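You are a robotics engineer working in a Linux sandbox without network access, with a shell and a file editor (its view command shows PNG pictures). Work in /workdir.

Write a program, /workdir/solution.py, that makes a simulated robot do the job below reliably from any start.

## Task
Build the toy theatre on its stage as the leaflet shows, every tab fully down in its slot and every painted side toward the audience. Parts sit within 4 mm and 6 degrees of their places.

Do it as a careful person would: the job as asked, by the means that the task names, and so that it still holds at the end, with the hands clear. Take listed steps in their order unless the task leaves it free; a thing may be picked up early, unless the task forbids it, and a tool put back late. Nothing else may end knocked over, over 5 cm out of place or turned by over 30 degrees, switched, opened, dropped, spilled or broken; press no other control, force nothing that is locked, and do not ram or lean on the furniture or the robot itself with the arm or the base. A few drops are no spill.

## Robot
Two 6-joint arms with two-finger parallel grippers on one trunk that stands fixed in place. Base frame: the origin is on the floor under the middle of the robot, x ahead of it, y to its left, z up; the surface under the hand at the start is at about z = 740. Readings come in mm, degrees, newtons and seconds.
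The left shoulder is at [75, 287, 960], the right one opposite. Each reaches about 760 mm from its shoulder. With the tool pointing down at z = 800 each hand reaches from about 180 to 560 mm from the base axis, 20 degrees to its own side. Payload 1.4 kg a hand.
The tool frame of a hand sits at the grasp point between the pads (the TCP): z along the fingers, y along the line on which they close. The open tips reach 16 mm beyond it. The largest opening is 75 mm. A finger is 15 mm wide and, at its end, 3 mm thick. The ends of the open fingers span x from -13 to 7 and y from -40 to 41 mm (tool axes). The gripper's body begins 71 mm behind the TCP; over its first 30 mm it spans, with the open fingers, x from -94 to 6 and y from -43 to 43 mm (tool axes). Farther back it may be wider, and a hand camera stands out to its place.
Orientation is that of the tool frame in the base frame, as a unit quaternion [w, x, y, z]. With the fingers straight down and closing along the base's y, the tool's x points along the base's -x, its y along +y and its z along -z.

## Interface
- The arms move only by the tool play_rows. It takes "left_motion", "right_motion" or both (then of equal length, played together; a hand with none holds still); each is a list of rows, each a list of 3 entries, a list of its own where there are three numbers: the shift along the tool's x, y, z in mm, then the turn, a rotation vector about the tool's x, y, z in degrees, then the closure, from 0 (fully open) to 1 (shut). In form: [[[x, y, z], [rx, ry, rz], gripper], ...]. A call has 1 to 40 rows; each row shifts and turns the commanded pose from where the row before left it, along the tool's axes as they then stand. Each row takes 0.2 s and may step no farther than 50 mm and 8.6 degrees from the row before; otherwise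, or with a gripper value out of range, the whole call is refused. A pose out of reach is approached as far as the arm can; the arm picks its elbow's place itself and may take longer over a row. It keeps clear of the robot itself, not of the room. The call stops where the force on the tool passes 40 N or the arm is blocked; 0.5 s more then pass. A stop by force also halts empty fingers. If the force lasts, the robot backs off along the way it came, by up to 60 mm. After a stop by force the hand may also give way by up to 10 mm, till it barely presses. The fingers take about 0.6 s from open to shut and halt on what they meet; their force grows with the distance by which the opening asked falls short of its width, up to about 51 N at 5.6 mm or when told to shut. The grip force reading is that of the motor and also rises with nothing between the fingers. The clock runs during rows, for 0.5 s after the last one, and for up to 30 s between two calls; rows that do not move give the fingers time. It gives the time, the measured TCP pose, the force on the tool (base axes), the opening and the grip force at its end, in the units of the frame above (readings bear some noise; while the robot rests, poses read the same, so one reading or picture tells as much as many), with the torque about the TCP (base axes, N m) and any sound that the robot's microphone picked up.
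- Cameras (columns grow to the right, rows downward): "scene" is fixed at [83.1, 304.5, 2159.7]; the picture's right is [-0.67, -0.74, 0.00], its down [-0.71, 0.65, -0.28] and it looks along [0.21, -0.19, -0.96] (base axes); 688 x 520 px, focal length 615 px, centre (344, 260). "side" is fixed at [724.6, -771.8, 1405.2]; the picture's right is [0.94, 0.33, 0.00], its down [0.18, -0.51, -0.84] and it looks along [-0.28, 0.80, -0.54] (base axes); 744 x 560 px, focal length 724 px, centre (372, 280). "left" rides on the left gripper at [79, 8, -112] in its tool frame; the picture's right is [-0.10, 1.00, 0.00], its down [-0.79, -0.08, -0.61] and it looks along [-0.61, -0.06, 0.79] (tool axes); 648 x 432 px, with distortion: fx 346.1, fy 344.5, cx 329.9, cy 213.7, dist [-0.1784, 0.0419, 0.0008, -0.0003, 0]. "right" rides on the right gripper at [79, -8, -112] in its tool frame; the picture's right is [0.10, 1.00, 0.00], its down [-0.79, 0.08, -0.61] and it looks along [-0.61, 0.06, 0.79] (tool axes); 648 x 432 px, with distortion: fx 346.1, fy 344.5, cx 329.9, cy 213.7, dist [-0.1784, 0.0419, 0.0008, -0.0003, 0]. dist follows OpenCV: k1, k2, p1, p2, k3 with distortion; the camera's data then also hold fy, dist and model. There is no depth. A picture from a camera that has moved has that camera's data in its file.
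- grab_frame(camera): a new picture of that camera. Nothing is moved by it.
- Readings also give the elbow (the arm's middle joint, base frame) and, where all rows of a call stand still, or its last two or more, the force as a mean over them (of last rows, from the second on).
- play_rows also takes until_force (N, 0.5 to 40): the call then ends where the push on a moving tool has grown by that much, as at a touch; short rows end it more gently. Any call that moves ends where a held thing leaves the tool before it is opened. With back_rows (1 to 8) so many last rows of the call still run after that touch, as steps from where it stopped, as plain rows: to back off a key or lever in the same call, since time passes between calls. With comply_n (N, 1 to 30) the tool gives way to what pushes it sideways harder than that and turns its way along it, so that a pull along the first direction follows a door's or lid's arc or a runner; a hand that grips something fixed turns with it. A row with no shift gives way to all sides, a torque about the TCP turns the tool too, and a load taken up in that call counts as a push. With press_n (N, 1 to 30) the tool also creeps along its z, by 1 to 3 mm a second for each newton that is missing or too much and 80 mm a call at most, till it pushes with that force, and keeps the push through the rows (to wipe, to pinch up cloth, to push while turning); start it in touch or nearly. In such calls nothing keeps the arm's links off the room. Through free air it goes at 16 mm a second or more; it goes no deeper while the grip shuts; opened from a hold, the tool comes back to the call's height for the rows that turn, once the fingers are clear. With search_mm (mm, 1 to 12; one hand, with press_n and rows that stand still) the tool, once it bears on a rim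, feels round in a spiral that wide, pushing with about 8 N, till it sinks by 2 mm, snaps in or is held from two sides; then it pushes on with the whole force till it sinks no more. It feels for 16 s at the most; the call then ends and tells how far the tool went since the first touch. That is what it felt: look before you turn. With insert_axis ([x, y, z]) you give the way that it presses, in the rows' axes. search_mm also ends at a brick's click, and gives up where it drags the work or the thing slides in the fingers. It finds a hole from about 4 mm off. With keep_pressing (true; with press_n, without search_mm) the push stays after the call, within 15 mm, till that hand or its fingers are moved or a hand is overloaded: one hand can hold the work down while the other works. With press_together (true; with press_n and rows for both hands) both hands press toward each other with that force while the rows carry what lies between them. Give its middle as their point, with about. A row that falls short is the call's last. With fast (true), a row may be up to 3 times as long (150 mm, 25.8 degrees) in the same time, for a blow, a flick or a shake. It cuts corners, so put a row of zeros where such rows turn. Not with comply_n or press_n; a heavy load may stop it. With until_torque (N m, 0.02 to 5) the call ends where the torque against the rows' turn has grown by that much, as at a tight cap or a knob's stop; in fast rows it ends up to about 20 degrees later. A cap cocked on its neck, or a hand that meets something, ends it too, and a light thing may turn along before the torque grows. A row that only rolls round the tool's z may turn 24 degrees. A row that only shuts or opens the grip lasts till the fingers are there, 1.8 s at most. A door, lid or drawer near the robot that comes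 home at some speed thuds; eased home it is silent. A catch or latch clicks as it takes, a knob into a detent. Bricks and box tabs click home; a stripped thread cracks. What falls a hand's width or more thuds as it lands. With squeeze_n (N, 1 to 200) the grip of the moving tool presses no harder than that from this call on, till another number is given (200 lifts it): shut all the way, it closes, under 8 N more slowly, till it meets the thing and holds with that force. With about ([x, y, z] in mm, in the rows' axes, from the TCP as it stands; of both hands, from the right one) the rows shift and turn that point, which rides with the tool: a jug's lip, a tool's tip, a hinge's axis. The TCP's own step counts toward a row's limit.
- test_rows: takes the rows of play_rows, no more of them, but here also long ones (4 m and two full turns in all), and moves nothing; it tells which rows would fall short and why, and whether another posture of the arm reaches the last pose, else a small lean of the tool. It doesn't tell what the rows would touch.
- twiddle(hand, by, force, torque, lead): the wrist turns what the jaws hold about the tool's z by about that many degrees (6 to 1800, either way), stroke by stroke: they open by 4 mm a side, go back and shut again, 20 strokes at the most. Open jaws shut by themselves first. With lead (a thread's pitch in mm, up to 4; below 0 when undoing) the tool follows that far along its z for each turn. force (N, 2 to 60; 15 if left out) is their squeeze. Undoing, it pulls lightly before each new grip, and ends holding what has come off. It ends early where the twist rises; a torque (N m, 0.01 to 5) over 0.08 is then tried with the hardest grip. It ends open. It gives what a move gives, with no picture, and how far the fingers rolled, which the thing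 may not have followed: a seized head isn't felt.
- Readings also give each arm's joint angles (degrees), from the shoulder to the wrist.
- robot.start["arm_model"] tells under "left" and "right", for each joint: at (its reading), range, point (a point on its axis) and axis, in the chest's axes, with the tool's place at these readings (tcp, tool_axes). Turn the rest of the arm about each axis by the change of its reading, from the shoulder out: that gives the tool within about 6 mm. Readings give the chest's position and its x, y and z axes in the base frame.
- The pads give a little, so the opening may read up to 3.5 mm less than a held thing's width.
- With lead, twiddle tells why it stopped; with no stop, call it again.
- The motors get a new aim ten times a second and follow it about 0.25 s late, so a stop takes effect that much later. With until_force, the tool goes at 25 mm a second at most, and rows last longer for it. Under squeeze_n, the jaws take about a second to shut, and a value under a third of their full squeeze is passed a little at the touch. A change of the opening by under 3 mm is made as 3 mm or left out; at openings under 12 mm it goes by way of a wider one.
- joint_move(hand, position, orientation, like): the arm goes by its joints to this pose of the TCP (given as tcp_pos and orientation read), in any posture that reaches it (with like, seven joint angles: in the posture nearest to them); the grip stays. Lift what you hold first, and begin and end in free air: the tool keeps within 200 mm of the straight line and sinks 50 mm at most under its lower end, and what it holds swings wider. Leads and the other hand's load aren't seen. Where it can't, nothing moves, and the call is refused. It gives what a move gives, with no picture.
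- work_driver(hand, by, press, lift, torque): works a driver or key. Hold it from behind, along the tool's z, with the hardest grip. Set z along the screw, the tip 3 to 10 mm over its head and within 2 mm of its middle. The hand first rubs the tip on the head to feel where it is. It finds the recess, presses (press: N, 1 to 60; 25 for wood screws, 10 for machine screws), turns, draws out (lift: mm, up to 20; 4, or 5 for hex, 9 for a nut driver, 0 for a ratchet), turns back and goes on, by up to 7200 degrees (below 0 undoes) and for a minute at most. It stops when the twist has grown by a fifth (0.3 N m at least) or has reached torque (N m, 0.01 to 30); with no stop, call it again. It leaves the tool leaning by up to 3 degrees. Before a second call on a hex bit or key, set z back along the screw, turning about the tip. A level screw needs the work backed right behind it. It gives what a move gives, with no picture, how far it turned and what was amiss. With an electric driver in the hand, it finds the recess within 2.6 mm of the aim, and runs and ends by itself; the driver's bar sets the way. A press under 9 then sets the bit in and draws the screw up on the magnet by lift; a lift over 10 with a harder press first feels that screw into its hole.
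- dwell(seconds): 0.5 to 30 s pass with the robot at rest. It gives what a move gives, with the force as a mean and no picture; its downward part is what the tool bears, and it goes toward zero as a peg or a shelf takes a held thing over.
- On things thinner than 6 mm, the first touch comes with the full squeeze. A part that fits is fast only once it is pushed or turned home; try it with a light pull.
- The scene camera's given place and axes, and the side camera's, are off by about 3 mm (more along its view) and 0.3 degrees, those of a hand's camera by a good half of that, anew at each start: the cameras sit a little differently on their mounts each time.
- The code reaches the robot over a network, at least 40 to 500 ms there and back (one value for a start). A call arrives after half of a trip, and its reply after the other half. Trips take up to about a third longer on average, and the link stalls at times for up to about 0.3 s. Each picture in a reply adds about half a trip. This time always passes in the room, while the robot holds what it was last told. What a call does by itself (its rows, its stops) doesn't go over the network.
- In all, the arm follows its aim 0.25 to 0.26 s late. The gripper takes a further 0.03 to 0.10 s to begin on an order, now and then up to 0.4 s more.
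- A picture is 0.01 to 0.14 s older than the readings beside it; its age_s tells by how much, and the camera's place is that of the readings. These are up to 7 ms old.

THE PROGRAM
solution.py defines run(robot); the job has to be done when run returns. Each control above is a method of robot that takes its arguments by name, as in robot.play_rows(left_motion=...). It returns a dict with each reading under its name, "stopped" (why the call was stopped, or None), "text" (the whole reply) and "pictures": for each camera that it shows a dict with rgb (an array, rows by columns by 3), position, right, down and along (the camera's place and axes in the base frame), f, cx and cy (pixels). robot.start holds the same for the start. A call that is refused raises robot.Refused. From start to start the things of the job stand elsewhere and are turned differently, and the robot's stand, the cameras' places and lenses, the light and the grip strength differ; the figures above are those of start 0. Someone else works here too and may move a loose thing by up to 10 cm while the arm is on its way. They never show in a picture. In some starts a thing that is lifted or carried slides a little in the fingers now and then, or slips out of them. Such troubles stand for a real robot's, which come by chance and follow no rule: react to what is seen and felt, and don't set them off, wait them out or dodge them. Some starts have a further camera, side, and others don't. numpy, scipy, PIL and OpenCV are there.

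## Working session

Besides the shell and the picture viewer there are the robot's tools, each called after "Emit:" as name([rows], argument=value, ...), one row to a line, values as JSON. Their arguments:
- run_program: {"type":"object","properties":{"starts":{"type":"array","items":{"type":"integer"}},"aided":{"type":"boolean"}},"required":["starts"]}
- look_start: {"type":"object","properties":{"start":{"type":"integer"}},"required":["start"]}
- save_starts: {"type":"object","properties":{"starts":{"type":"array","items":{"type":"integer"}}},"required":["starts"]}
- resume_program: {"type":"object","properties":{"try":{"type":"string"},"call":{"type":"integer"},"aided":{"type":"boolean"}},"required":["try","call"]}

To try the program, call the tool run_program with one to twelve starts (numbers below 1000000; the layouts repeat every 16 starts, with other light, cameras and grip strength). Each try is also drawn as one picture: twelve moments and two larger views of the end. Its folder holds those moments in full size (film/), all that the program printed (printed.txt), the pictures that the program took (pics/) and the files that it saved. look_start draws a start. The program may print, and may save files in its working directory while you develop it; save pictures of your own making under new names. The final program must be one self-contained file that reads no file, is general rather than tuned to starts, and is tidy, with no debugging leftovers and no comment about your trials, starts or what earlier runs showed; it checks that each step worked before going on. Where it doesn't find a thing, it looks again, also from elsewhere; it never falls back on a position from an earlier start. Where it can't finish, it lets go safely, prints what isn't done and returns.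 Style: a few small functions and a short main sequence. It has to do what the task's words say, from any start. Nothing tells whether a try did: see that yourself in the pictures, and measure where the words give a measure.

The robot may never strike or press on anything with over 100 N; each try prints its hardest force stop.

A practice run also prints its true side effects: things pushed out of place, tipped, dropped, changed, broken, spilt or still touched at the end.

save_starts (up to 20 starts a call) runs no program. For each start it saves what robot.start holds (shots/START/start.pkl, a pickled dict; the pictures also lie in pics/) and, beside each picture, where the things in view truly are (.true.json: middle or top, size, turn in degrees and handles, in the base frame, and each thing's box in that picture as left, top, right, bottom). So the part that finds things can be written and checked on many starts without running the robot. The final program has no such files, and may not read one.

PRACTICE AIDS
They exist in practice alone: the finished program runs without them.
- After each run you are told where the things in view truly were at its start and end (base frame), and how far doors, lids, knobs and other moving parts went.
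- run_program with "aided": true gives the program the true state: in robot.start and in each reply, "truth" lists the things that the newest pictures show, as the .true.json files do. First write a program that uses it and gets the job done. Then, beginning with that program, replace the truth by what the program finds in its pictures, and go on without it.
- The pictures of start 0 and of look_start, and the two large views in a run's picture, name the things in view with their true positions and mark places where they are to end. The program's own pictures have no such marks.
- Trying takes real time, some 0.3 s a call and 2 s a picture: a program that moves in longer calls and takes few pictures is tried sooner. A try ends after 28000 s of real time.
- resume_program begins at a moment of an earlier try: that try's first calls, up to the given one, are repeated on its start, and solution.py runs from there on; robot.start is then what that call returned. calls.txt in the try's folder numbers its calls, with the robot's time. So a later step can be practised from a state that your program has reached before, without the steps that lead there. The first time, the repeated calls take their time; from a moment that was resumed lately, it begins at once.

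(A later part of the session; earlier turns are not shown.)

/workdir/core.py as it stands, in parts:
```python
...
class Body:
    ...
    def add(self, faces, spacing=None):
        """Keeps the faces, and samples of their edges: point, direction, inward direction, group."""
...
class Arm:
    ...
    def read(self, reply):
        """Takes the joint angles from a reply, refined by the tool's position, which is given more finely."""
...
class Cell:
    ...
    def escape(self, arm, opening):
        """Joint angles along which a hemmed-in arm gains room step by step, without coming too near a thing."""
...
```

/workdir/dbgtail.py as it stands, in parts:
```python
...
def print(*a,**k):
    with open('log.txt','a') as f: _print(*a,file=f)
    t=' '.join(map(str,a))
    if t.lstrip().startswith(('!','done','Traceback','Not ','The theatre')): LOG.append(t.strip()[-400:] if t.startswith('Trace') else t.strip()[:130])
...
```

```bash
cd /workdir && sed -n 1290,1804p core.py
```

```text
def looks(cell, part):
    """Measures a standing part with each hand's camera in turn, from a new post, and gives the views."""
    for arm in cell.arms.values():
        with contextlib.suppress(Trouble):
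            cell.withdraw(arm)
            post_watcher(cell, arm, part, part.base)
            view = cell.view(arm)
            if cell.anchor(view, part.base):
                measure([view], part)
                yield view


def look_again(cell, part):
    if not any(looks(cell, part)):
        raise Trouble(f"the {part.name} is not seen in its slot")


def both_views(cell, arm, holder):
    """A picture from each hand; the first places the holder's board, and the board places the second."""
    own, other = cell.view(arm), cell.view(cell.arms[-arm.side])
    views = [view for view, place in ((own, cell.locate), (other, cell.anchor)) if place(view, holder.base)]
    if holder.parent:
        measure(views, holder)
    return views


def watch(cell, arm, part, holder):
    """Measures a held part, which can only have slid in the plane of the pads, and the holder under it."""
    check_hold(arm, part)
    views = both_views(cell, arm, holder)
    x, _, z, _, turn, _ = twist(inv(PINCH) @ part.place @ part.pivot)
    part.place = PINCH @ pose((x, 0, z), (0, turn, 0)) @ inv(part.pivot)
    find(views, part, IN_HAND, HAND_SEARCHES, 12, 0.9)
    slide = twist(inv(part.pivot) @ arm.stance.grip @ part.place @ part.pivot)
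    if max(norm(slide[:3]) / 2, abs(slide[4])) > 7 and not fits(cell, part, holder.pose @ part.seat[1]):
        raise Trouble("it has slid too far in the fingers")


def tab_error(part, seat):
    """How far the ends of the part's tab lie beside where they belong, and how high the part is above its seat."""
    ends = np.array([(0, part.tab[1] / 2, -TAB), (0, -part.tab[1] / 2, -TAB)])
    off = apply(inv(seat) @ part.pose, ends) - ends
    return np.abs(off[:, :2]).max(), off[:, 2].max()


def insert(cell, arm, part, holder, slot):
    """Lines a held part up over its slot and lowers it; where it stays on the rim, tries again a little aside."""
    def seat():
        return holder.pose @ slot @ pose((*nudge, 0))

    def tool(height):
        return raised(seat(), part.depth + height) @ inv(part.place)

    nudge = 0, 0
    cell.travel(arm, arm.above(tool(4), 18))
    post_watcher(cell, cell.arms[-arm.side], part, holder.base)
    arm.settle(arm.above(tool(4), 8))
    watch(cell, arm, part, holder)
    for nudge in NUDGES:
        for allowed in (0.8, 0.9, 1.0, 1.2):
            for _ in range(5):
                arm.settle(tool(4))
                if tab_error(part, seat())[0] < allowed - 0.1:
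                    break
            watch(cell, arm, part, holder)
            miss, height = tab_error(part, seat())
            if miss < allowed:
                break
        arm.sink(height - part.depth + 8)
        for radius in (1.5, 2.5):
            if tab_error(part, seat())[1] > part.depth - 5.5:
                arm.rub(radius)
        if tab_error(part, seat())[1] < part.depth - 2.5:
            arm.sink(part.depth - 3)
        height = tab_error(part, seat())[1]
        if height < 3.2:
            return
        arm.glide(arm.above(arm.pose, part.depth + 10 - height), 4)
    raise Trouble("it does not go into its place")


def release(cell, arm, part, holder, slot):
    """Lets go of a part and measures how it sits; a bad finding is left to a second look."""
    part.put(holder, slot)
    part.unseen = True
    leave(arm.stance)
    with contextlib.suppress(Trouble):
        measure(both_views(cell, arm, holder), part)
    if not sits(part, holder, slot):
        part.place, part.unseen = slot, True


def sits(part, holder, slot):
    off = np.abs(twist(inv(slot) @ part.place))
    return part.parent is holder and not part.unseen and off[:3].max() < 3 and off[3:].max() < 4.5


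def seated(kit, part):
    return sits(part, *kit.goal(part))


def first_fit(cell, part, seats):
    return next((seat for seat in seats if fits(cell, part, seat[0].pose @ seat[1])), part.seat)


def cocked(part):
    """Whether a card's tab is in the right slot, though not fully down."""
    return part.tab[0] == CARD and part.parent is part.goal[0] and norm((part.place - part.goal[1])[:3, 3]) < 7


def press_home(cell, part):
    """Turns a cocked card upright and presses it down."""
    holder, slot = part.seat = part.goal
    stances = best_grip(cell, part, part.pose, holder.pose @ slot)[1]
    if stances is None:
        raise Trouble("no grip reaches it")
    grasp(cell, part, stances)
    arm = part.parent
    post_watcher(cell, cell.arms[-arm.side], part, holder.base)
    arm.glide(levelled(part.pose, part.pose[2, 3]) @ inv(part.place), 2)
    arm.glide(raised(arm.pose, -tab_error(part, holder.pose @ slot)[1] - 4), 2)


def carry(cell, part):
    """Brings a part into its goal, or into a free slot on the way there."""
    if isinstance(part.parent, Arm) and part.seat:
        part.seat = first_fit(cell, part, [cell.kit.goal(part), *free_slots(cell.kit, part)])
    else:
        cost, part.seat, stances = next_move(cell, part)
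        if cost == np.inf:
            raise Trouble("no grip reaches both its place and its goal")
        pick(cell, part, stances)
    insert(cell, part.parent, part, *part.seat)


def set_part(cell, part):
    """Works on a part till it is seen to sit in its goal."""
    for _ in range(5):
        if part.unseen:
            look_again(cell, part)
        if seated(cell.kit, part):
            return
        if cocked(part):
            press_home(cell, part)
        else:
            carry(cell, part)
        release(cell, part.parent, part, *part.seat)
    raise Trouble("it does not sit fully down")


# ---------------------------------------------------------------- the beam

def lay_down(cell, arm, part, spot):
    cell.travel(arm, raised(spot, 25) @ inv(part.place))
    arm.settle(raised(spot, 6) @ inv(part.place))
    arm.sink(12)
    check_hold(arm, part)
    cell.kit.lay_beam(spot)
    leave(arm.stance)


def resting_places(cell, beam):
    """Free places for the beam, each with a cost: across a rack, or else before the stage; best with its pattern to the front."""
    middles = [(0, rack.place @ pose((0, 12 * side, 0))) for side, rack in cell.kit.racks.items()]
    middles.append((40, cell.kit.stage.place @ pose((BEAM_X, 0, 0))))
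    spots = [(cost, cell.kit.lying(middle @ turn_z(turn))) for cost, middle in middles for turn in (0, 180)]
    return [(cost - 10 * spot[0, 0], spot) for cost, spot in spots if cell.gap(dots(beam, raised(spot, 20)), beam) > 10]


def park_beam(cell, beam):
    """Lays the beam in another place."""
    least, best = np.inf, None
    for extra, spot in resting_places(cell, beam):
        cost, stances = best_grip(cell, beam, beam.pose, spot)
        if cost + extra < least and norm(((spot - beam.pose) @ beam.middle)[:3, 3]) > 20:
            least, best = cost + extra, (stances, spot)
    if best is None:
        raise Trouble("the beam cannot be laid elsewhere")
    pick(cell, beam, best[0])
    lay_down(cell, beam.parent, beam, best[1])


@contextlib.contextmanager
def imagined(things):
    """Lets these things be moved in thought only."""
    before = [(each, dict(vars(each))) for each in things]
    try:
        yield
    finally:
        for each, values in before:
            vars(each).update(values)


def taking_over(cell, part, T, stance):
    """What it would cost the other hand to take a part to its goal from the hand that holds it at this pose."""
    arm, (holder, slot) = stance.arm, cell.kit.goal(part)
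    with imagined([arm, part]):
        arm.pose, arm.q, arm.opening = T @ stance.grip, arm.need(T @ stance.grip), part.thickness
        part.put(arm, inv(stance.grip))
        return best_grip(cell, part, part.pose, holder.pose @ slot)[0]


def offer_beam(cell, beam):
    """Takes up the beam that isn't upright, off its middle, and holds it out with its top toward the other hand."""
    least, best = np.inf, None
    for side, tilt, turn, x, y in itertools.product((1, -1), (45, 80), (90, -90), (340, 400), (75, -75)):
        meeting = pose((x, 0, 1030)) @ turn_x(-side * tilt) @ turn_z(turn) @ pose(turn=twist(beam.pose)[3:]) @ inv(beam.middle)
        if meeting[2, 2] > -0.3 and side * meeting[1, 2] < -0.5:
            holds = [hold @ pose((0, y, 0)) for hold in beam.holds[::3]]
            cost, stances = best_grip(cell, beam, beam.pose, meeting, holds, [cell.arms[side]])
            cost += taking_over(cell, beam, meeting, stances[1]) if stances else 0
            if cost < least:
                least, best = cost, (stances, meeting)
    if best is None:
        raise Trouble("the beam cannot be passed from hand to hand")
    pick(cell, beam, best[0])
    cell.travel(beam.parent, best[1] @ inv(beam.place))


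def faces_away(cell, beam):
    """Whether the beam on the columns is seen from the front, and shows no swags there."""
    seen = False
    for view in looks(cell, beam):
        if swags(view, beam.pose) > 0.4:
            return False
        seen = True
    return seen


def set_beam(cell, beam):
    if beam.parent is None:
        overview(cell)
        inspect_beam(cell)
        beam.seat = None
        if beam.place[2, 2] < 0.5:
            offer_beam(cell, beam)
        elif next_move(cell, beam)[0] == np.inf:
            park_beam(cell, beam)
    set_part(cell, beam)
    if faces_away(cell, beam):
        beam.place = beam.place @ turn_z(180)
        raise Trouble("its pattern faces away")


# ---------------------------------------------------------------- bringing far boards within reach

NEAR = {"stage": 432, "left rack": 398, "right rack": 420}   # x of a board's middle at which all its slots are in reach
EASY, FARTHEST = 26, 120   # the cost of a move that needs no pull; the longest pull that leaves a board on the mat
LEEWAY = 36   # the stage may stay this much nearer; pushing it back shakes what stands on it


def reach_cost(cell, needed, places):
    """What the hardest of these parts would cost in its turn, were some boards at these x, or a little farther."""
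    worst = EASY
    for margin in (6, 0):
        with imagined(cell.kit.things):
            for thing, x in places.items():
                thing.place = pose((min(x - thing.place[0, 3], 0) + margin, 0, 0)) @ thing.place
            for part in map(cell.kit.parts.get, CARDS):
                if part in needed and worst < np.inf:
                    worst = max(worst, next_move(cell, part)[0])
                part.put(*part.goal)
    return worst


def wanted_x(cell, thing, needed):
    """The x to which a board has to come for the needed parts to be in easy reach."""
    stage, now, near = cell.kit.stage, thing.place[0, 3], NEAR[thing.name]
    if now < near + 32 and reach_cost(cell, needed, {thing: now}) == EASY:
        return now
    start = cell.pulled.get(thing, thing.place)[0, 3]
    options = [near, near - 15, near - 30]
    if thing is stage and start - LEEWAY < near + 24:
        options.insert(0, start - LEEWAY)
    return min((min(max(x, start - FARTHEST), now) for x in options),
               key=lambda x: reach_cost(cell, needed, {stage: NEAR["stage"], thing: x}))


def beam_in_way(kit, thing, distance):
    """Whether a pull would bring a board against the lying beam, or leave no room for a finger between it and the stage."""
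    points = dots(kit.beam, kit.beam.place)
    swept = min(thing.distance(points + (ahead, 0, 0, 0)) for ahead in np.linspace(0, distance, 12))
    return swept < (25 if thing is kit.stage else 6) and points[:, 2].min() < MAT_TOP + 8


def pull(cell, handle, distance):
    """Pulls a board nearer, with a finger behind a part that stands in it."""
    thing, pulled = handle.parent, pose((-distance, 0, 0))
    holds = [pose((0, aside - handle.place[1, 3], 16)) for aside in (0, 12, -12)]
    options = (best_grip(cell, handle, handle.pose, pulled @ handle.pose, each)[1] for each in (holds[:1], holds[1:]))
    stances = next(filter(None, options), None)
    if stances is None:
        raise Trouble(f"the {thing.name} cannot be pulled")
    cell.pulled.setdefault(thing, thing.place)
    cell.withdraw(cell.arms[-stances[0].arm.side])
    approach(cell, handle, stances[0])
    stances[0].arm.shove(handle.pose @ stances[0].grip, -distance - (stances[0].opening - CARD) / 2)
    thing.place = pulled @ thing.place
    leave(stances[1])


def pull_near(cell, handle, *needed):
    """Pulls the board in which the handle stands till the needed parts are within reach."""
    thing = handle.parent
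    free_hands(cell)
    for _ in range(6):
        distance = thing.place[0, 3] - wanted_x(cell, thing, needed)
        if distance < 8:
            return
        if beam_in_way(cell.kit, thing, distance):
            park_beam(cell, cell.kit.beam)
        else:
            pull(cell, handle, distance)
            overview(cell)
    raise Trouble(f"the {thing.name} does not come within reach")


def push_back(cell, thing):
    """Pushes a pulled board back toward where it stood, with shut fingertips on its front, beside its middle to steer it."""
    def tool():
        aside = 4 * twist(inv(cell.pulled[thing]) @ thing.place)[5]
        front = thing.place @ pose((thing.low[0] - 12, np.clip(aside, -40, 40), -7))
        return front @ turn_y(-pitch) @ turn_z(roll) @ DOWN @ pose((1, 0, -16))

    def has_room(T):
        q = arm.solve(T, 8)
        return q is not None and cell.gap(arm_spheres(q, arm.side, 0), None) > 4

    arm, short = cell.arms[1 if thing.place[1, 3] > 0 else -1], (LEEWAY - 8) * (thing is cell.kit.stage)
    for _ in range(5):
        distance = min(cell.pulled[thing][0, 3] - thing.place[0, 3] - short, 50)
        if distance < 13:
            return
        for pitch, roll in itertools.product((20, 10, 30, 0, 40), (90, -90)):
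            if has_room(tool()) and has_room(raised(tool(), 30)) and arm.solve(pose((distance + 12, 0, 0)) @ tool()) is not None:
                break
        else:
            break
        cell.withdraw(cell.arms[-arm.side])
        cell.travel(arm, raised(tool(), 30), 0)
        cell.locate(cell.view(arm), thing)
        arm.settle(tool())
        arm.shove(tool(), distance + 9)
        thing.place = pose((distance, 0, 0)) @ thing.place
        arm.glide(pose((-10, 0, 30)) @ arm.pose)
        cell.locate(cell.view(arm), thing)
    raise Trouble(f"the {thing.name} is not back in its place")


# ---------------------------------------------------------------- looking the work over

def front_view(cell, arm):
    """A picture of the whole stage, from in front and from the arm's own side."""
    def worth(view):
        return np.mean([min(1, len(view.edges(part)) / 60) for part in standing(cell.kit)]) * 0.8

    cell.withdraw(arm)
    target = apply(cell.kit.stage.pose, (0, 0, 45))
    take_post(cell, arm, viewpoints(cell, arm, target, (250, 300, 360), (0, 20, 40), (35, 50), (0, 35, -35)), worth)
    view = cell.view(arm)
    return view if cell.anchor(view, cell.kit.stage) else None


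def standing(kit):
    return [part for part in kit.parts.values() if part.parent is kit.stage]


def jolted(views, part):
    """Whether the views show a part riding high or cocked in its slot."""
    before = part.place
    with contextlib.suppress(Trouble):
        measure(views, part)
    _, _, height, tilt, _, _ = twist(inv(part.goal[1]) @ part.place)
    part.place = before
    return height > 6 or abs(tilt) > 4.5


def review(cell):
    """Sets again whatever has been jolted out of its seat on the stage, while it can still be reached."""
    views = [view for view in (front_view(cell, arm) for arm in cell.arms.values()) if view]
    for part in standing(cell.kit):
        part.unseen = jolted(views, part)
        attempt(cell, set_part, part)


def overhang(view, part):
    """How far the top of a tall card, a bright line in the scene picture, lies behind its place."""
    offsets = np.arange(-15, 15.1, 0.5)
    points = apply(part.pose, [[(x, y, part.high[2]) for x in offsets] for y in range(int(part.low[1]), int(part.high[1]))])
    profile = view.colours(points).min(0).mean(0)
    return offsets[6:-6][(2 * profile[6:-6] - profile[:-12] - profile[12:]).argmax()]


def stand_up(cell, part, aside):
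    """Stands a leaning card upright, between fingers that stop short of gripping it."""
    stances = best_grip(cell, part, part.pose, part.pose)[1]
    if stances is None:
        raise Trouble("no grip reaches it")
    arm = stances[0].arm
    approach(cell, part, stances[0])
    T = part.pose @ pose((aside, 0, 0)) @ stances[0].grip
    for _ in range(6):
        arm.settle(T)
        if abs(arm.pose[0, 3] - T[0, 3]) < 0.4:
            break
    arm.grip(part.thickness + 1.5)
    leave(stances[0])


def straighten(cell, part):
    """Sees to it that a tall card does not lean as far as its slot allows."""
    part.put(*part.goal)
    aside = 0
    for _ in range(4):
        behind = overhang(overview(cell), part)
        if abs(behind) < 5.5:
            return
        aside -= 0.8 * np.sign(behind)
        stand_up(cell, part, aside)
    raise Trouble("it leans in its slot")


# ---------------------------------------------------------------- the job

STEPS = [(pull_near, "crest", "left curtain", "right curtain"), (pull_near, "wave", "backdrop"), (set_part, "bridge"),
         (set_part, "gondola"), (set_part, "wave"), (pull_near, "wave", "backdrop"), (set_part, "harlequin"),
         (set_part, "lady"), (set_part, "clown"), (set_part, "doctor"), (set_part, "pink house"),
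         (set_part, "orange house"), (set_part, "backdrop"), (set_part, "left curtain"), (set_part, "right curtain"),
         (set_part, "left column"), (set_part, "right column"), (review,), (set_beam, "beam"), (set_part, "crest")]


def put_away(cell, arm, part):
    """Sets a held part into a free slot, or the beam on a rack."""
    if part is cell.kit.beam:
        for _, spot in resting_places(cell, part):
            if fits(cell, part, spot):
                return lay_down(cell, arm, part, spot)
    else:
        part.seat = first_fit(cell, part, free_slots(cell.kit, part))
        insert(cell, arm, part, *part.seat)
        release(cell, arm, part, *part.seat)


def free_hands(cell):
    """Puts away what the hands hold; failing that, lets go of it just over whatever is below."""
    for arm in cell.arms.values():
        if cell.held(arm):
            with contextlib.suppress(Trouble):
                put_away(cell, arm, cell.held(arm))
        part = cell.held(arm)
        if part:
            way = (arm.solve(raised(arm.pose, -depth)) for depth in range(0, 300, 4))
            arm.follow(list(itertools.takewhile(lambda q: q is not None and cell.clearance(arm, q, arm.opening) > 2, way)))
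            part.put(None, part.pose)
            arm.grip(part.thickness + 12)


def note_loss(kit, part):
    """A part that has left the fingers is sought in the nearest slot, the beam also wherever it may lie."""
    def distance(seat):
        return norm((seat[0].pose @ seat[1] - part.pose)[:3, 3])

    seat = min([kit.goal(part), *free_slots(kit, part)], key=distance)
    if part is kit.beam and distance(seat) > 30:
        kit.lay_beam(kit.lying(kit.stage.place @ pose((BEAM_X, 0, 0))))
    else:
        part.put(*seat)
        part.unseen = True


def recover(cell):
    """Feels what the hands still hold, takes the free ones away and finds the kit again."""
    for arm in cell.arms.values():
        part = cell.held(arm)
        if part:
            arm.grip(0)
            if not gripped(arm, part):
                note_loss(cell.kit, part)
    with contextlib.suppress(Trouble):
        overview(cell)


def attempt(cell, step, *things):
    """Does a step, in four tries at the most; tells whether it worked."""
    for again in range(4):
        try:
            if again:
                recover(cell)
            step(cell, *things)
            return True
        except (Trouble, ValueError, cell.robot.Refused) as trouble:
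            print(f"{step.__name__} {things[0].name if things else ''}: {trouble}")
    return False


def build(cell):
    for step, *names in STEPS:
        if not attempt(cell, step, *map(cell.kit.parts.get, names)) and step not in (pull_near, review):
            return False
    return True


def run(robot):
    cell = Cell(robot)
    built = attempt(cell, survey) and build(cell)
    attempt(cell, free_hands)
    for thing in sorted(cell.pulled, key=cell.kit.boards.index):
        attempt(cell, push_back, thing)
    if built:
        attempt(cell, straighten, cell.kit.parts["backdrop"])
    attempt(cell, overview)
    undone = [name for name, part in cell.kit.parts.items() if not seated(cell.kit, part)]
    print("The theatre is built." if built else "Not in place: " + ", ".join(undone))
```

```bash
cd /workdir && cat > unused.py <<'EOF'
import ast,re,sys
src=open('core.py').read()
t=ast.parse(src)
names=set()
for n in ast.walk(t):
    if isinstance(n,(ast.FunctionDef,ast.ClassDef)): names.add(n.name)
for n in t.body:
    if isinstance(n,ast.Assign):
        for x in ast.walk(n.targets[0]):
            if isinstance(x,ast.Name): names.add(x.id)
    if isinstance(n,(ast.Import,ast.ImportFrom)):
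        for a in n.names: names.add(a.asname or a.name)
for n in ast.walk(t):
    if isinstance(n,ast.Attribute) and isinstance(n.ctx,ast.Store): names.add(n.attr)
for n in sorted(names):
    if len(re.findall(r'\b'+re.escape(n)+r'\b',src))<2 and not n.startswith('__'): print('unused',n)
# unused locals / args
for f in ast.walk(t):
    if isinstance(f,ast.FunctionDef):
        st={x.id for x in ast.walk(f) if isinstance(x,ast.Name) and isinstance(x.ctx,ast.Store)}|{a.arg for a in f.args.args}
        ld={x.id for x in ast.walk(f) if isinstance(x,ast.Name) and isinstance(x.ctx,ast.Load)}
        for n in st-ld-{'_','self'}: print(f.name,'unused local',n)
loads={n.attr for n in ast.walk(t) if isinstance(n,ast.Attribute) and isinstance(n.ctx,ast.Load)}
for n in {n.attr for n in ast.walk(t) if isinstance(n,ast.Attribute) and isinstance(n.ctx,ast.Store)}-loads: print('attr never read',n)
print(max(map(len,src.splitlines())))
EOF
python3 unused.py; tail -3 src/h_plan.py | cat -A | cut -c1-100; grep -n "open(\|imwrite\|truth\|pickle\|time\." core.py
```

```text
140
    target = apply(part.pose, (0, 0, 5 + part.high[2] / 4))$
    take_post(cell, watcher, viewpoints(cell, watcher, target, (210, 270, 340, 420), (-40, -15, 10, 
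                                        (15, 30, 45), (0, 35, -35)), worth)$
```

```bash
cd /workdir && printf '\n\n' >> src/h_plan.py && ./build.sh && grep -n -B3 -A1 "taking and setting parts" core.py && cp core.py solution.py && python3 -c "import solution; print('ok')" && md5sum solution.py
```

```text
1223-                                        (15, 30, 45), (0, 35, -35)), worth)
1224-
1225-
1226:# ---------------------------------------------------------------- taking and setting parts
1227-
ok
a3d7812caaafec4aca65f1ae71d784f2  solution.py
```

Emit:
run_program(starts=[155,157,158,159,160,162,163,165,167,168,170,172])

```text
start 155: the program ran to its end; ended at 2027 s after 593 calls; force stops 0; side effects: none; picture: runs/039_start155/film.png
truly, at the start (base frame, mm): toy stage middle [439.0, 112.0, 760.0], turned -90.0 degrees; cream bridge middle [415.0, 444.0, 795.0], turned -90.0 degrees; black gondola middle [360.0, 342.0, 781.0], turned -90.0 degrees; teal wave strip middle [305.0, 436.0, 771.0], turned -90.0 degrees; red harlequin figure middle [357.0, -198.0, 791.0], turned -90.0 degrees; pink lady figure middle [357.0, -254.0, 791.0], turned -90.0 degrees; white clown figure middle [358.0, -86.0, 794.0], turned -90.0 degrees; black doctor figure middle [358.0, -143.0, 792.0], turned -90.0 degrees; orange house middle [469.0, 324.0, 822.0], turned -90.0 degrees; pink house middle [470.0, 414.0, 822.0], turned -90.0 degrees; blue backdrop middle [526.0, 393.0, 829.0], turned -90.0 degrees; left red curtain middle [523.0, -101.0, 822.0], turned -90.0 degrees; right red curtain middle [522.0, -180.0, 822.0], turned -90.0 degrees; gold mask crest middle [303.0, -170.0, 784.0], turned -90.0 degrees; striped column middle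 [467.0, -215.0, 829.0], turned -90.0 degrees; striped column middle [467.0, -262.0, 829.0], turned -90.0 degrees
truly, at the end (base frame, mm): toy stage middle [439.0, 112.0, 760.0], turned -90.0 degrees; cream bridge middle [497.0, 112.0, 800.0], turned -90.0 degrees; black gondola middle [469.0, 111.0, 786.0], turned -90.0 degrees; teal wave strip middle [441.0, 111.0, 776.0], turned -90.0 degrees; red harlequin figure middle [413.0, 166.0, 796.0], turned -90.0 degrees; pink lady figure middle [413.0, 130.0, 796.0], turned -90.0 degrees; white clown figure middle [413.0, 94.0, 799.0], turned -90.0 degrees; black doctor figure middle [412.0, 57.0, 797.0], turned -90.0 degrees; orange house middle [497.0, 196.0, 827.0], turned -91.0 degrees; pink house middle [500.0, 28.0, 827.0], turned -90.0 degrees; blue backdrop middle [525.0, 111.0, 834.0], turned -90.0 degrees; left red curtain middle [385.0, 204.0, 827.0], turned -91.0 degrees; right red curtain middle [385.0, 21.0, 827.0], turned -90.0 degrees; gold mask crest middle [357.0, 111.0, 939.0], turned -90.0 degrees; striped column middle [357.0, 228.0, 834.0], turned -92.0 degrees; striped column middle [356.0, -4.0, 834.0], turned -90.0 degrees
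set_beam beam: stopped in row 4 (left hand): the held thing left the tool; the commanded pose is now the measured one
The theatre is built.

start 157: the program ran to its end; ended at 1673 s after 534 calls; force stops 0; side effects: none; picture: runs/039_start157/film.png
truly, at the start (base frame, mm): toy stage middle [431.0, 18.0, 760.0], turned -91.0 degrees; cream bridge middle [411.0, 351.0, 795.0], turned -91.0 degrees; black gondola middle [354.0, 249.0, 781.0], turned -91.0 degrees; teal wave strip middle [300.0, 344.0, 771.0], turned -91.0 degrees; red harlequin figure middle [346.0, -291.0, 791.0], turned -91.0 degrees; pink lady figure middle [345.0, -347.0, 791.0], turned -91.0 degrees; white clown figure middle [348.0, -179.0, 794.0], turned -91.0 degrees; black doctor figure middle [347.0, -235.0, 792.0], turned -91.0 degrees; orange house middle [464.0, 230.0, 822.0], turned -91.0 degrees; pink house middle [465.0, 320.0, 822.0], turned -91.0 degrees; blue backdrop middle [522.0, 299.0, 829.0], turned -91.0 degrees; left red curtain middle [512.0, -195.0, 822.0], turned -91.0 degrees; right red curtain middle [511.0, -275.0, 822.0], turned -91.0 degrees; gold mask crest middle [291.0, -262.0, 784.0], turned -91.0 degrees; striped column middle [456.0, -309.0, 829.0], turned -91.0 degrees; striped column middle [455.0, -356.0, 829.0], turned -91.0 degrees
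truly, at the end (base frame, mm): toy stage middle [431.0, 18.0, 760.0], turned -91.0 degrees; cream bridge middle [489.0, 17.0, 800.0], turned -91.0 degrees; black gondola middle [461.0, 17.0, 786.0], turned -91.0 degrees; teal wave strip middle [433.0, 18.0, 776.0], turned -91.0 degrees; red harlequin figure middle [405.0, 73.0, 796.0], turned -91.0 degrees; pink lady figure middle [405.0, 36.0, 796.0], turned -91.0 degrees; white clown figure middle [405.0, 0.0, 799.0], turned -91.0 degrees; black doctor figure middle [404.0, -36.0, 797.0], turned -91.0 degrees; orange house middle [490.0, 101.0, 827.0], turned -91.0 degrees; pink house middle [487.0, -66.0, 827.0], turned -91.0 degrees; blue backdrop middle [517.0, 17.0, 834.0], turned -91.0 degrees; left red curtain middle [378.0, 111.0, 827.0], turned -91.0 degrees; right red curtain middle [375.0, -73.0, 827.0], turned -91.0 degrees; gold mask crest middle [349.0, 20.0, 939.0], turned -91.0 degrees; striped column middle [351.0, 136.0, 834.0], turned -91.0 degrees; striped column middle [347.0, -96.0, 834.0], turned -91.0 degrees
The theatre is built.

start 158: the program ran to its end; ended at 1689 s after 534 calls; force stops 0; side effects: none; picture: runs/039_start158/film.png
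truly, at the start (base frame, mm): toy stage middle [386.0, 22.0, 760.0], turned -89.0 degrees; cream bridge middle [356.0, 354.0, 795.0], turned -89.0 degrees; black gondola middle [302.0, 251.0, 781.0], turned -89.0 degrees; teal wave strip middle [246.0, 344.0, 771.0], turned -89.0 degrees; red harlequin figure middle [310.0, -289.0, 791.0], turned -89.0 degrees; pink lady figure middle [310.0, -345.0, 791.0], turned -89.0 degrees; white clown figure middle [308.0, -177.0, 794.0], turned -89.0 degrees; black doctor figure middle [309.0, -233.0, 792.0], turned -89.0 degrees; orange house middle [413.0, 235.0, 822.0], turned -89.0 degrees; pink house middle [411.0, 325.0, 822.0], turned -89.0 degrees; blue backdrop middle [468.0, 305.0, 829.0], turned -89.0 degrees; left red curtain middle [473.0, -189.0, 822.0], turned -89.0 degrees; right red curtain middle [474.0, -268.0, 822.0], turned -89.0 degrees; gold mask crest middle [254.0, -261.0, 784.0], turned -89.0 degrees; striped column middle [420.0, -304.0, 829.0], turned -89.0 degrees; striped column middle [421.0, -351.0, 829.0], turned -89.0 degrees
truly, at the end (base frame, mm): toy stage middle [386.0, 22.0, 760.0], turned -89.0 degrees; cream bridge middle [443.0, 23.0, 800.0], turned -89.0 degrees; black gondola middle [416.0, 22.0, 786.0], turned -89.0 degrees; teal wave strip middle [388.0, 22.0, 776.0], turned -89.0 degrees; red harlequin figure middle [359.0, 76.0, 796.0], turned -89.0 degrees; pink lady figure middle [360.0, 39.0, 796.0], turned -89.0 degrees; white clown figure middle [360.0, 3.0, 799.0], turned -89.0 degrees; black doctor figure middle [360.0, -33.0, 797.0], turned -89.0 degrees; orange house middle [443.0, 106.0, 827.0], turned -89.0 degrees; pink house middle [445.0, -61.0, 827.0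], turned -89.0 degrees; blue backdrop middle [474.0, 23.0, 834.0], turned -89.0 degrees; left red curtain middle [330.0, 113.0, 827.0], turned -89.0 degrees; right red curtain middle [333.0, -70.0, 827.0], turned -90.0 degrees; gold mask crest middle [304.0, 21.0, 939.0], turned -90.0 degrees; striped column middle [302.0, 137.0, 834.0], turned -89.0 degrees; striped column middle [305.0, -95.0, 834.0], turned -89.0 degrees
The theatre is built.

start 159: the program ran to its end; ended at 1691 s after 541 calls; force stops 0; side effects: none; picture: runs/039_start159/film.png
truly, at the start (base frame, mm): toy stage middle [377.0, 71.0, 760.0], turned -89.0 degrees; cream bridge middle [345.0, 402.0, 795.0], turned -89.0 degrees; black gondola middle [292.0, 299.0, 781.0], turned -89.0 degrees; teal wave strip middle [236.0, 392.0, 771.0], turned -89.0 degrees; red harlequin figure middle [303.0, -241.0, 791.0], turned -89.0 degrees; pink lady figure middle [304.0, -297.0, 791.0], turned -89.0 degrees; white clown figure middle [301.0, -129.0, 794.0], turned -89.0 degrees; black doctor figure middle [302.0, -185.0, 792.0], turned -89.0 degrees; orange house middle [403.0, 283.0, 822.0], turned -89.0 degrees; pink house middle [401.0, 373.0, 822.0], turned -89.0 degrees; blue backdrop middle [458.0, 354.0, 829.0], turned -89.0 degrees; left red curtain middle [466.0, -140.0, 822.0], turned -89.0 degrees; right red curtain middle [468.0, -219.0, 822.0], turned -89.0 degrees; gold mask crest middle [247.0, -214.0, 784.0], turned -89.0 degrees; striped column middle [413.0, -256.0, 829.0], turned -89.0 degrees; striped column middle [414.0, -303.0, 829.0], turned -89.0 degrees
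truly, at the end (base frame, mm): toy stage middle [377.0, 71.0, 760.0], turned -89.0 degrees; cream bridge middle [435.0, 71.0, 800.0], turned -89.0 degrees; black gondola middle [407.0, 70.0, 786.0], turned -89.0 degrees; teal wave strip middle [379.0, 70.0, 776.0], turned -89.0 degrees; red harlequin figure middle [350.0, 124.0, 796.0], turned -89.0 degrees; pink lady figure middle [350.0, 88.0, 796.0], turned -89.0 degrees; white clown figure middle [351.0, 52.0, 799.0], turned -89.0 degrees; black doctor figure middle [352.0, 15.0, 797.0], turned -89.0 degrees; orange house middle [433.0, 156.0, 827.0], turned -89.0 degrees; pink house middle [433.0, -12.0, 827.0], turned -89.0 degrees; blue backdrop middle [463.0, 72.0, 834.0], turned -89.0 degrees; left red curtain middle [322.0, 162.0, 827.0], turned -89.0 degrees; right red curtain middle [325.0, -22.0, 827.0], turned -89.0 degrees; gold mask crest middle [295.0, 69.0, 939.0], turned -89.0 degrees; striped column middle [293.0, 185.0, 834.0], turned -89.0 degrees; striped column middle [297.0, -47.0, 834.0], turned -90.0 degrees
The theatre is built.

start 160: the program ran to its end; ended at 2196 s after 753 calls; force stops 0; side effects: none; picture: runs/039_start160/film.png
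truly, at the start (base frame, mm): toy stage middle [485.0, 40.0, 760.0], turned -90.0 degrees; cream bridge middle [460.0, 372.0, 795.0], turned -90.0 degrees; black gondola middle [405.0, 270.0, 781.0], turned -90.0 degrees; teal wave strip middle [350.0, 364.0, 771.0], turned -90.0 degrees; red harlequin figure middle [405.0, -270.0, 791.0], turned -90.0 degrees; pink lady figure middle [405.0, -326.0, 791.0], turned -90.0 degrees; white clown figure middle [405.0, -158.0, 794.0], turned -90.0 degrees; black doctor figure middle [405.0, -215.0, 792.0], turned -90.0 degrees; orange house middle [515.0, 252.0, 822.0], turned -90.0 degrees; pink house middle [515.0, 342.0, 822.0], turned -90.0 degrees; blue backdrop middle [572.0, 322.0, 829.0], turned -90.0 degrees; left red curtain middle [570.0, -172.0, 822.0], turned -90.0 degrees; right red curtain middle [570.0, -252.0, 822.0], turned -90.0 degrees; gold mask crest middle [350.0, -242.0, 784.0], turned -90.0 degrees; striped column middle [515.0, -287.0, 829.0], turned -90.0 degrees; striped column middle [515.0, -334.0, 829.0], turned -90.0 degrees
truly, at the end (base frame, mm): toy stage middle [458.0, 39.0, 760.0], turned -91.0 degrees; cream bridge middle [516.0, 38.0, 800.0], turned -91.0 degrees; black gondola middle [488.0, 37.0, 786.0], turned -91.0 degrees; teal wave strip middle [460.0, 38.0, 776.0], turned -91.0 degrees; red harlequin figure middle [433.0, 93.0, 796.0], turned -91.0 degrees; pink lady figure middle [432.0, 57.0, 796.0], turned -91.0 degrees; white clown figure middle [432.0, 21.0, 799.0], turned -91.0 degrees; black doctor figure middle [431.0, -16.0, 797.0], turned -91.0 degrees; orange house middle [517.0, 121.0, 827.0], turned -91.0 degrees; pink house middle [515.0, -47.0, 827.0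], turned -91.0 degrees; blue backdrop middle [546.0, 38.0, 834.0], turned -91.0 degrees; left red curtain middle [405.0, 131.0, 827.0], turned -91.0 degrees; right red curtain middle [406.0, -52.0, 827.0], turned -91.0 degrees; gold mask crest middle [376.0, 40.0, 939.0], turned -91.0 degrees; striped column middle [378.0, 156.0, 834.0], turned -91.0 degrees; striped column middle [374.0, -76.0, 834.0], turned -89.0 degrees
The theatre is built.

start 162: the program ran to its end; ended at 2053 s after 707 calls; force stops 0; side effects: none; picture: runs/039_start162/film.png
truly, at the start (base frame, mm): toy stage middle [490.0, -4.0, 760.0], turned -90.0 degrees; cream bridge middle [466.0, 328.0, 795.0], turned -90.0 degrees; black gondola middle [410.0, 226.0, 781.0], turned -90.0 degrees; teal wave strip middle [356.0, 320.0, 771.0], turned -90.0 degrees; red harlequin figure middle [410.0, -314.0, 791.0], turned -90.0 degrees; pink lady figure middle [410.0, -370.0, 791.0], turned -90.0 degrees; white clown figure middle [410.0, -202.0, 794.0], turned -90.0 degrees; black doctor figure middle [410.0, -259.0, 792.0], turned -90.0 degrees; orange house middle [520.0, 208.0, 822.0], turned -90.0 degrees; pink house middle [521.0, 298.0, 822.0], turned -90.0 degrees; blue backdrop middle [577.0, 278.0, 829.0], turned -90.0 degrees; left red curtain middle [575.0, -216.0, 822.0], turned -90.0 degrees; right red curtain middle [575.0, -296.0, 822.0], turned -90.0 degrees; gold mask crest middle [355.0, -286.0, 784.0], turned -90.0 degrees; striped column middle [520.0, -331.0, 829.0], turned -90.0 degrees; striped column middle [520.0, -378.0, 829.0], turned -90.0 degrees
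truly, at the end (base frame, mm): toy stage middle [490.0, -4.0, 760.0], turned -90.0 degrees; cream bridge middle [548.0, -4.0, 800.0], turned -90.0 degrees; black gondola middle [520.0, -4.0, 786.0], turned -90.0 degrees; teal wave strip middle [492.0, -5.0, 776.0], turned -90.0 degrees; red harlequin figure middle [464.0, 50.0, 796.0], turned -90.0 degrees; pink lady figure middle [464.0, 14.0, 796.0], turned -90.0 degrees; white clown figure middle [464.0, -22.0, 799.0], turned -90.0 degrees; black doctor figure middle [464.0, -59.0, 797.0], turned -90.0 degrees; orange house middle [545.0, 80.0, 827.0], turned -90.0 degrees; pink house middle [551.0, -88.0, 827.0], turned -90.0 degrees; blue backdrop middle [576.0, -4.0, 834.0], turned -90.0 degrees; left red curtain middle [436.0, 88.0, 827.0], turned -90.0 degrees; right red curtain middle [436.0, -95.0, 827.0], turned -90.0 degrees; gold mask crest middle [408.0, -3.0, 939.0], turned -90.0 degrees; striped column middle [408.0, 112.0, 834.0], turned -92.0 degrees; striped column middle [408.0, -120.0, 834.0], turned -90.0 degrees
pull_near wave: the stage cannot be pulled
pull_near wave: the stage cannot be pulled
pull_near wave: the stage cannot be pulled
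pull_near wave: the stage cannot be pulled
The theatre is built.

start 163: the program ran to its end; ended at 1693 s after 534 calls; force stops 0; side effects: none; picture: runs/039_start163/film.png
truly, at the start (base frame, mm): toy stage middle [392.0, 112.0, 760.0], turned -89.0 degrees; cream bridge middle [363.0, 444.0, 795.0], turned -89.0 degrees; black gondola middle [309.0, 341.0, 781.0], turned -89.0 degrees; teal wave strip middle [254.0, 435.0, 771.0], turned -89.0 degrees; red harlequin figure middle [315.0, -199.0, 791.0], turned -89.0 degrees; pink lady figure middle [315.0, -255.0, 791.0], turned -89.0 degrees; white clown figure middle [314.0, -87.0, 794.0], turned -89.0 degrees; black doctor figure middle [314.0, -143.0, 792.0], turned -89.0 degrees; orange house middle [420.0, 325.0, 822.0], turned -89.0 degrees; pink house middle [419.0, 415.0, 822.0], turned -89.0 degrees; blue backdrop middle [476.0, 395.0, 829.0], turned -89.0 degrees; left red curtain middle [479.0, -99.0, 822.0], turned -89.0 degrees; right red curtain middle [479.0, -179.0, 822.0], turned -89.0 degrees; gold mask crest middle [259.0, -171.0, 784.0], turned -89.0 degrees; striped column middle [425.0, -214.0, 829.0], turned -89.0 degrees; striped column middle [425.0, -261.0, 829.0], turned -89.0 degrees
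truly, at the end (base frame, mm): toy stage middle [392.0, 112.0, 760.0], turned -89.0 degrees; cream bridge middle [450.0, 113.0, 800.0], turned -89.0 degrees; black gondola middle [422.0, 112.0, 786.0], turned -90.0 degrees; teal wave strip middle [394.0, 113.0, 776.0], turned -89.0 degrees; red harlequin figure middle [365.0, 166.0, 796.0], turned -89.0 degrees; pink lady figure middle [365.0, 129.0, 796.0], turned -89.0 degrees; white clown figure middle [366.0, 94.0, 799.0], turned -90.0 degrees; black doctor figure middle [366.0, 58.0, 797.0], turned -89.0 degrees; orange house middle [449.0, 197.0, 827.0], turned -90.0 degrees; pink house middle [454.0, 29.0, 827.0], turned -89.0 degrees; blue backdrop middle [478.0, 113.0, 834.0], turned -89.0 degrees; left red curtain middle [337.0, 204.0, 827.0], turned -90.0 degrees; right red curtain middle [339.0, 20.0, 827.0], turned -89.0 degrees; gold mask crest middle [310.0, 112.0, 939.0], turned -89.0 degrees; striped column middle [309.0, 227.0, 834.0], turned -91.0 degrees; striped column middle [311.0, -5.0, 834.0], turned -90.0 degrees
The theatre is built.

start 165: the program ran to its end; ended at 1670 s after 553 calls; force stops 0; side effects: none; picture: runs/039_start165/film.png
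truly, at the start (base frame, mm): toy stage middle [446.0, -85.0, 760.0], turned -90.0 degrees; cream bridge middle [421.0, 247.0, 795.0], turned -90.0 degrees; black gondola middle [366.0, 145.0, 781.0], turned -90.0 degrees; teal wave strip middle [311.0, 239.0, 771.0], turned -90.0 degrees; red harlequin figure middle [365.0, -395.0, 791.0], turned -90.0 degrees; pink lady figure middle [365.0, -451.0, 791.0], turned -90.0 degrees; white clown figure middle [366.0, -283.0, 794.0], turned -90.0 degrees; black doctor figure middle [365.0, -339.0, 792.0], turned -90.0 degrees; orange house middle [476.0, 127.0, 822.0], turned -90.0 degrees; pink house middle [476.0, 217.0, 822.0], turned -90.0 degrees; blue backdrop middle [533.0, 197.0, 829.0], turned -90.0 degrees; left red curtain middle [531.0, -297.0, 822.0], turned -90.0 degrees; right red curtain middle [530.0, -376.0, 822.0], turned -90.0 degrees; gold mask crest middle [310.0, -366.0, 784.0], turned -90.0 degrees; striped column middle [475.0, -412.0, 829.0], turned -90.0 degrees; striped column middle [475.0, -459.0, 829.0], turned -90.0 degrees
truly, at the end (base frame, mm): toy stage middle [446.0, -85.0, 760.0], turned -90.0 degrees; cream bridge middle [504.0, -85.0, 800.0], turned -90.0 degrees; black gondola middle [476.0, -85.0, 786.0], turned -90.0 degrees; teal wave strip middle [448.0, -85.0, 776.0], turned -90.0 degrees; red harlequin figure middle [420.0, -31.0, 796.0], turned -91.0 degrees; pink lady figure middle [420.0, -68.0, 796.0], turned -90.0 degrees; white clown figure middle [420.0, -103.0, 799.0], turned -90.0 degrees; black doctor figure middle [420.0, -139.0, 797.0], turned -90.0 degrees; orange house middle [506.0, -1.0, 827.0], turned -90.0 degrees; pink house middle [507.0,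 -169.0, 827.0], turned -90.0 degrees; blue backdrop middle [532.0, -85.0, 834.0], turned -90.0 degrees; left red curtain middle [392.0, 7.0, 827.0], turned -90.0 degrees; right red curtain middle [392.0, -176.0, 827.0], turned -90.0 degrees; gold mask crest middle [364.0, -83.0, 939.0], turned -90.0 degrees; striped column middle [364.0, 32.0, 834.0], turned -89.0 degrees; striped column middle [364.0, -200.0, 834.0], turned -90.0 degrees
The theatre is built.

start 167: the program ran to its end; ended at 2338 s after 783 calls; force stops 0; side effects: none; picture: runs/039_start167/film.png
truly, at the start (base frame, mm): toy stage middle [480.0, 154.0, 760.0], turned -90.0 degrees; cream bridge middle [453.0, 485.0, 795.0], turned -90.0 degrees; black gondola middle [399.0, 383.0, 781.0], turned -90.0 degrees; teal wave strip middle [343.0, 476.0, 771.0], turned -90.0 degrees; red harlequin figure middle [402.0, -157.0, 791.0], turned -90.0 degrees; pink lady figure middle [402.0, -213.0, 791.0], turned -90.0 degrees; white clown figure middle [402.0, -45.0, 794.0], turned -90.0 degrees; black doctor figure middle [402.0, -102.0, 792.0], turned -90.0 degrees; orange house middle [509.0, 366.0, 822.0], turned -90.0 degrees; pink house middle [509.0, 456.0, 822.0], turned -90.0 degrees; blue backdrop middle [565.0, 436.0, 829.0], turned -90.0 degrees; left red curtain middle [567.0, -58.0, 822.0], turned -90.0 degrees; right red curtain middle [567.0, -138.0, 822.0], turned -90.0 degrees; gold mask crest middle [347.0, -129.0, 784.0], turned -90.0 degrees; striped column middle [512.0, -173.0, 829.0], turned -90.0 degrees; striped column middle [513.0, -220.0, 829.0], turned -90.0 degrees
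truly, at the end (base frame, mm): toy stage middle [452.0, 153.0, 760.0], turned -90.0 degrees; cream bridge middle [510.0, 153.0, 800.0], turned -90.0 degrees; black gondola middle [482.0, 152.0, 786.0], turned -90.0 degrees; teal wave strip middle [454.0, 152.0, 776.0], turned -90.0 degrees; red harlequin figure middle [426.0, 207.0, 796.0], turned -90.0 degrees; pink lady figure middle [426.0, 170.0, 796.0], turned -90.0 degrees; white clown figure middle [426.0, 134.0, 799.0], turned -90.0 degrees; black doctor figure middle [426.0, 98.0, 797.0], turned -90.0 degrees; orange house middle [509.0, 237.0, 827.0], turned -90.0 degrees; pink house middle [510.0, 69.0, 827.0], turned -90.0 degrees; blue backdrop middle [538.0, 153.0, 834.0], turned -90.0 degrees; left red curtain middle [397.0, 244.0, 827.0], turned -90.0 degrees; right red curtain middle [398.0, 61.0, 827.0], turned -90.0 degrees; gold mask crest middle [370.0, 151.0, 939.0], turned -90.0 degrees; striped column middle [369.0, 268.0, 834.0], turned -89.0 degrees; striped column middle [371.0, 36.0, 834.0], turned -88.0 degrees
The theatre is built.

start 168: the program ran to its end; ended at 2415 s after 794 calls; force stops 0; side effects: none; picture: runs/039_start168/film.png
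truly, at the start (base frame, mm): toy stage middle [484.0, 132.0, 760.0], turned -90.0 degrees; cream bridge middle [460.0, 464.0, 795.0], turned -90.0 degrees; black gondola middle [405.0, 361.0, 781.0], turned -90.0 degrees; teal wave strip middle [350.0, 456.0, 771.0], turned -90.0 degrees; red harlequin figure middle [404.0, -178.0, 791.0], turned -90.0 degrees; pink lady figure middle [403.0, -235.0, 791.0], turned -90.0 degrees; white clown figure middle [404.0, -67.0, 794.0], turned -90.0 degrees; black doctor figure middle [404.0, -123.0, 792.0], turned -90.0 degrees; orange house middle [515.0, 344.0, 822.0], turned -90.0 degrees; pink house middle [515.0, 434.0, 822.0], turned -90.0 degrees; blue backdrop middle [572.0, 413.0, 829.0], turned -90.0 degrees; left red curtain middle [569.0, -81.0, 822.0], turned -90.0 degrees; right red curtain middle [569.0, -160.0, 822.0], turned -90.0 degrees; gold mask crest middle [349.0, -150.0, 784.0], turned -90.0 degrees; striped column middle [514.0, -195.0, 829.0], turned -90.0 degrees; striped column middle [513.0, -242.0, 829.0], turned -90.0 degrees
truly, at the end (base frame, mm): toy stage middle [452.0, 133.0, 760.0], turned -90.0 degrees; cream bridge middle [510.0, 133.0, 800.0], turned -90.0 degrees; black gondola middle [482.0, 132.0, 786.0], turned -90.0 degrees; teal wave strip middle [454.0, 133.0, 776.0], turned -90.0 degrees; red harlequin figure middle [426.0, 187.0, 796.0], turned -90.0 degrees; pink lady figure middle [426.0, 151.0, 796.0], turned -91.0 degrees; white clown figure middle [426.0, 115.0, 799.0], turned -90.0 degrees; black doctor figure middle [426.0, 78.0, 797.0], turned -90.0 degrees; orange house middle [510.0, 216.0, 827.0], turned -90.0 degrees; pink house middle [510.0, 49.0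, 827.0], turned -90.0 degrees; blue backdrop middle [538.0, 132.0, 834.0], turned -90.0 degrees; left red curtain middle [398.0, 225.0, 827.0], turned -90.0 degrees; right red curtain middle [398.0, 41.0, 827.0], turned -90.0 degrees; gold mask crest middle [370.0, 132.0, 939.0], turned -90.0 degrees; striped column middle [370.0, 249.0, 834.0], turned -89.0 degrees; striped column middle [369.0, 17.0, 834.0], turned -94.0 degrees
set_beam beam: neither the beam's slot nor its pattern is seen
set_beam beam: neither the beam's slot nor its pattern is seen
set_beam beam: neither the beam's slot nor its pattern is seen
The theatre is built.

start 170: the program ran to its end; ended at 2330 s after 802 calls; force stops 0; side effects: none; picture: runs/039_start170/film.png
truly, at the start (base frame, mm): toy stage middle [523.0, 52.0, 760.0], turned -90.0 degrees; cream bridge middle [496.0, 384.0, 795.0], turned -90.0 degrees; black gondola middle [442.0, 281.0, 781.0], turned -90.0 degrees; teal wave strip middle [386.0, 374.0, 771.0], turned -90.0 degrees; red harlequin figure middle [446.0, -259.0, 791.0], turned -90.0 degrees; pink lady figure middle [446.0, -315.0, 791.0], turned -90.0 degrees; white clown figure middle [445.0, -147.0, 794.0], turned -90.0 degrees; black doctor figure middle [445.0, -204.0, 792.0], turned -90.0 degrees; orange house middle [552.0, 264.0, 822.0], turned -90.0 degrees; pink house middle [551.0, 354.0, 822.0], turned -90.0 degrees; blue backdrop middle [608.0, 334.0, 829.0], turned -90.0 degrees; left red curtain middle [610.0, -160.0, 822.0], turned -90.0 degrees; right red curtain middle [611.0, -239.0, 822.0], turned -90.0 degrees; gold mask crest middle [391.0, -231.0, 784.0], turned -90.0 degrees; striped column middle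 [556.0, -275.0, 829.0], turned -90.0 degrees; striped column middle [556.0, -322.0, 829.0], turned -90.0 degrees
truly, at the end (base frame, mm): toy stage middle [491.0, 49.0, 760.0], turned -88.0 degrees; cream bridge middle [549.0, 51.0, 800.0], turned -88.0 degrees; black gondola middle [521.0, 49.0, 786.0], turned -88.0 degrees; teal wave strip middle [492.0, 49.0, 776.0], turned -88.0 degrees; red harlequin figure middle [463.0, 103.0, 796.0], turned -88.0 degrees; pink lady figure middle [464.0, 66.0, 796.0], turned -88.0 degrees; white clown figure middle [465.0, 30.0, 799.0], turned -88.0 degrees; black doctor figure middle [466.0, -6.0, 797.0], turned -89.0 degrees; orange house middle [546.0, 135.0, 827.0], turned -88.0 degrees; pink house middle [551.0, -33.0, 827.0], turned -88.0 degrees; blue backdrop middle [579.0, 52.0, 834.0], turned -88.0 degrees; left red curtain middle [432.0, 140.0, 827.0], turned -88.0 degrees; right red curtain middle [443.0, -44.0, 827.0], turned -88.0 degrees; gold mask crest middle [409.0, 47.0, 939.0], turned -88.0 degrees; striped column middle [405.0, 163.0, 834.0], turned -86.0 degrees; striped column middle [412.0, -69.0, 834.0], turned -88.0 degrees
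The theatre is built.

start 172: the program ran to its end; ended at 2263 s after 852 calls; force stops 0; side effects: none; picture: runs/039_start172/film.png
truly, at the start (base frame, mm): toy stage middle [529.0, 111.0, 760.0], turned -89.0 degrees; cream bridge middle [499.0, 443.0, 795.0], turned -89.0 degrees; black gondola middle [446.0, 339.0, 781.0], turned -89.0 degrees; teal wave strip middle [389.0, 433.0, 771.0], turned -89.0 degrees; red harlequin figure middle [455.0, -200.0, 791.0], turned -89.0 degrees; pink lady figure middle [456.0, -256.0, 791.0], turned -89.0 degrees; white clown figure middle [453.0, -89.0, 794.0], turned -89.0 degrees; black doctor figure middle [454.0, -145.0, 792.0], turned -89.0 degrees; orange house middle [556.0, 324.0, 822.0], turned -89.0 degrees; pink house middle [554.0, 414.0, 822.0], turned -89.0 degrees; blue backdrop middle [612.0, 395.0, 829.0], turned -89.0 degrees; left red curtain middle [618.0, -99.0, 822.0], turned -89.0 degrees; right red curtain middle [619.0, -179.0, 822.0], turned -89.0 degrees; gold mask crest middle [399.0, -173.0, 784.0], turned -89.0 degrees; striped column middle [565.0, -215.0, 829.0], turned -89.0 degrees; striped column middle [566.0, -262.0, 829.0], turned -89.0 degrees
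truly, at the end (base frame, mm): toy stage middle [499.0, 107.0, 760.0], turned -86.0 degrees; cream bridge middle [556.0, 110.0, 800.0], turned -86.0 degrees; black gondola middle [529.0, 108.0, 786.0], turned -86.0 degrees; teal wave strip middle [500.0, 107.0, 776.0], turned -86.0 degrees; red harlequin figure middle [469.0, 158.0, 796.0], turned -86.0 degrees; pink lady figure middle [471.0, 123.0, 796.0], turned -86.0 degrees; white clown figure middle [474.0, 86.0, 799.0], turned -86.0 degrees; black doctor figure middle [476.0, 50.0, 797.0], turned -86.0 degrees; orange house middle [551.0, 194.0, 827.0], turned -86.0 degrees; pink house middle [566.0, 27.0, 827.0], turned -86.0 degrees; blue backdrop middle [584.0, 112.0, 834.0], turned -86.0 degrees; left red curtain middle [439.0, 195.0, 827.0], turned -86.0 degrees; right red curtain middle [451.0, 12.0, 827.0], turned -86.0 degrees; gold mask crest middle [416.0, 101.0, 939.0], turned -86.0 degrees; striped column middle [409.0, 217.0, 834.0], turned -88.0 degrees; striped column middle [425.0, -15.0, 834.0], turned -91.0 degrees
set_part backdrop: a place is out of reach
The theatre is built.
```

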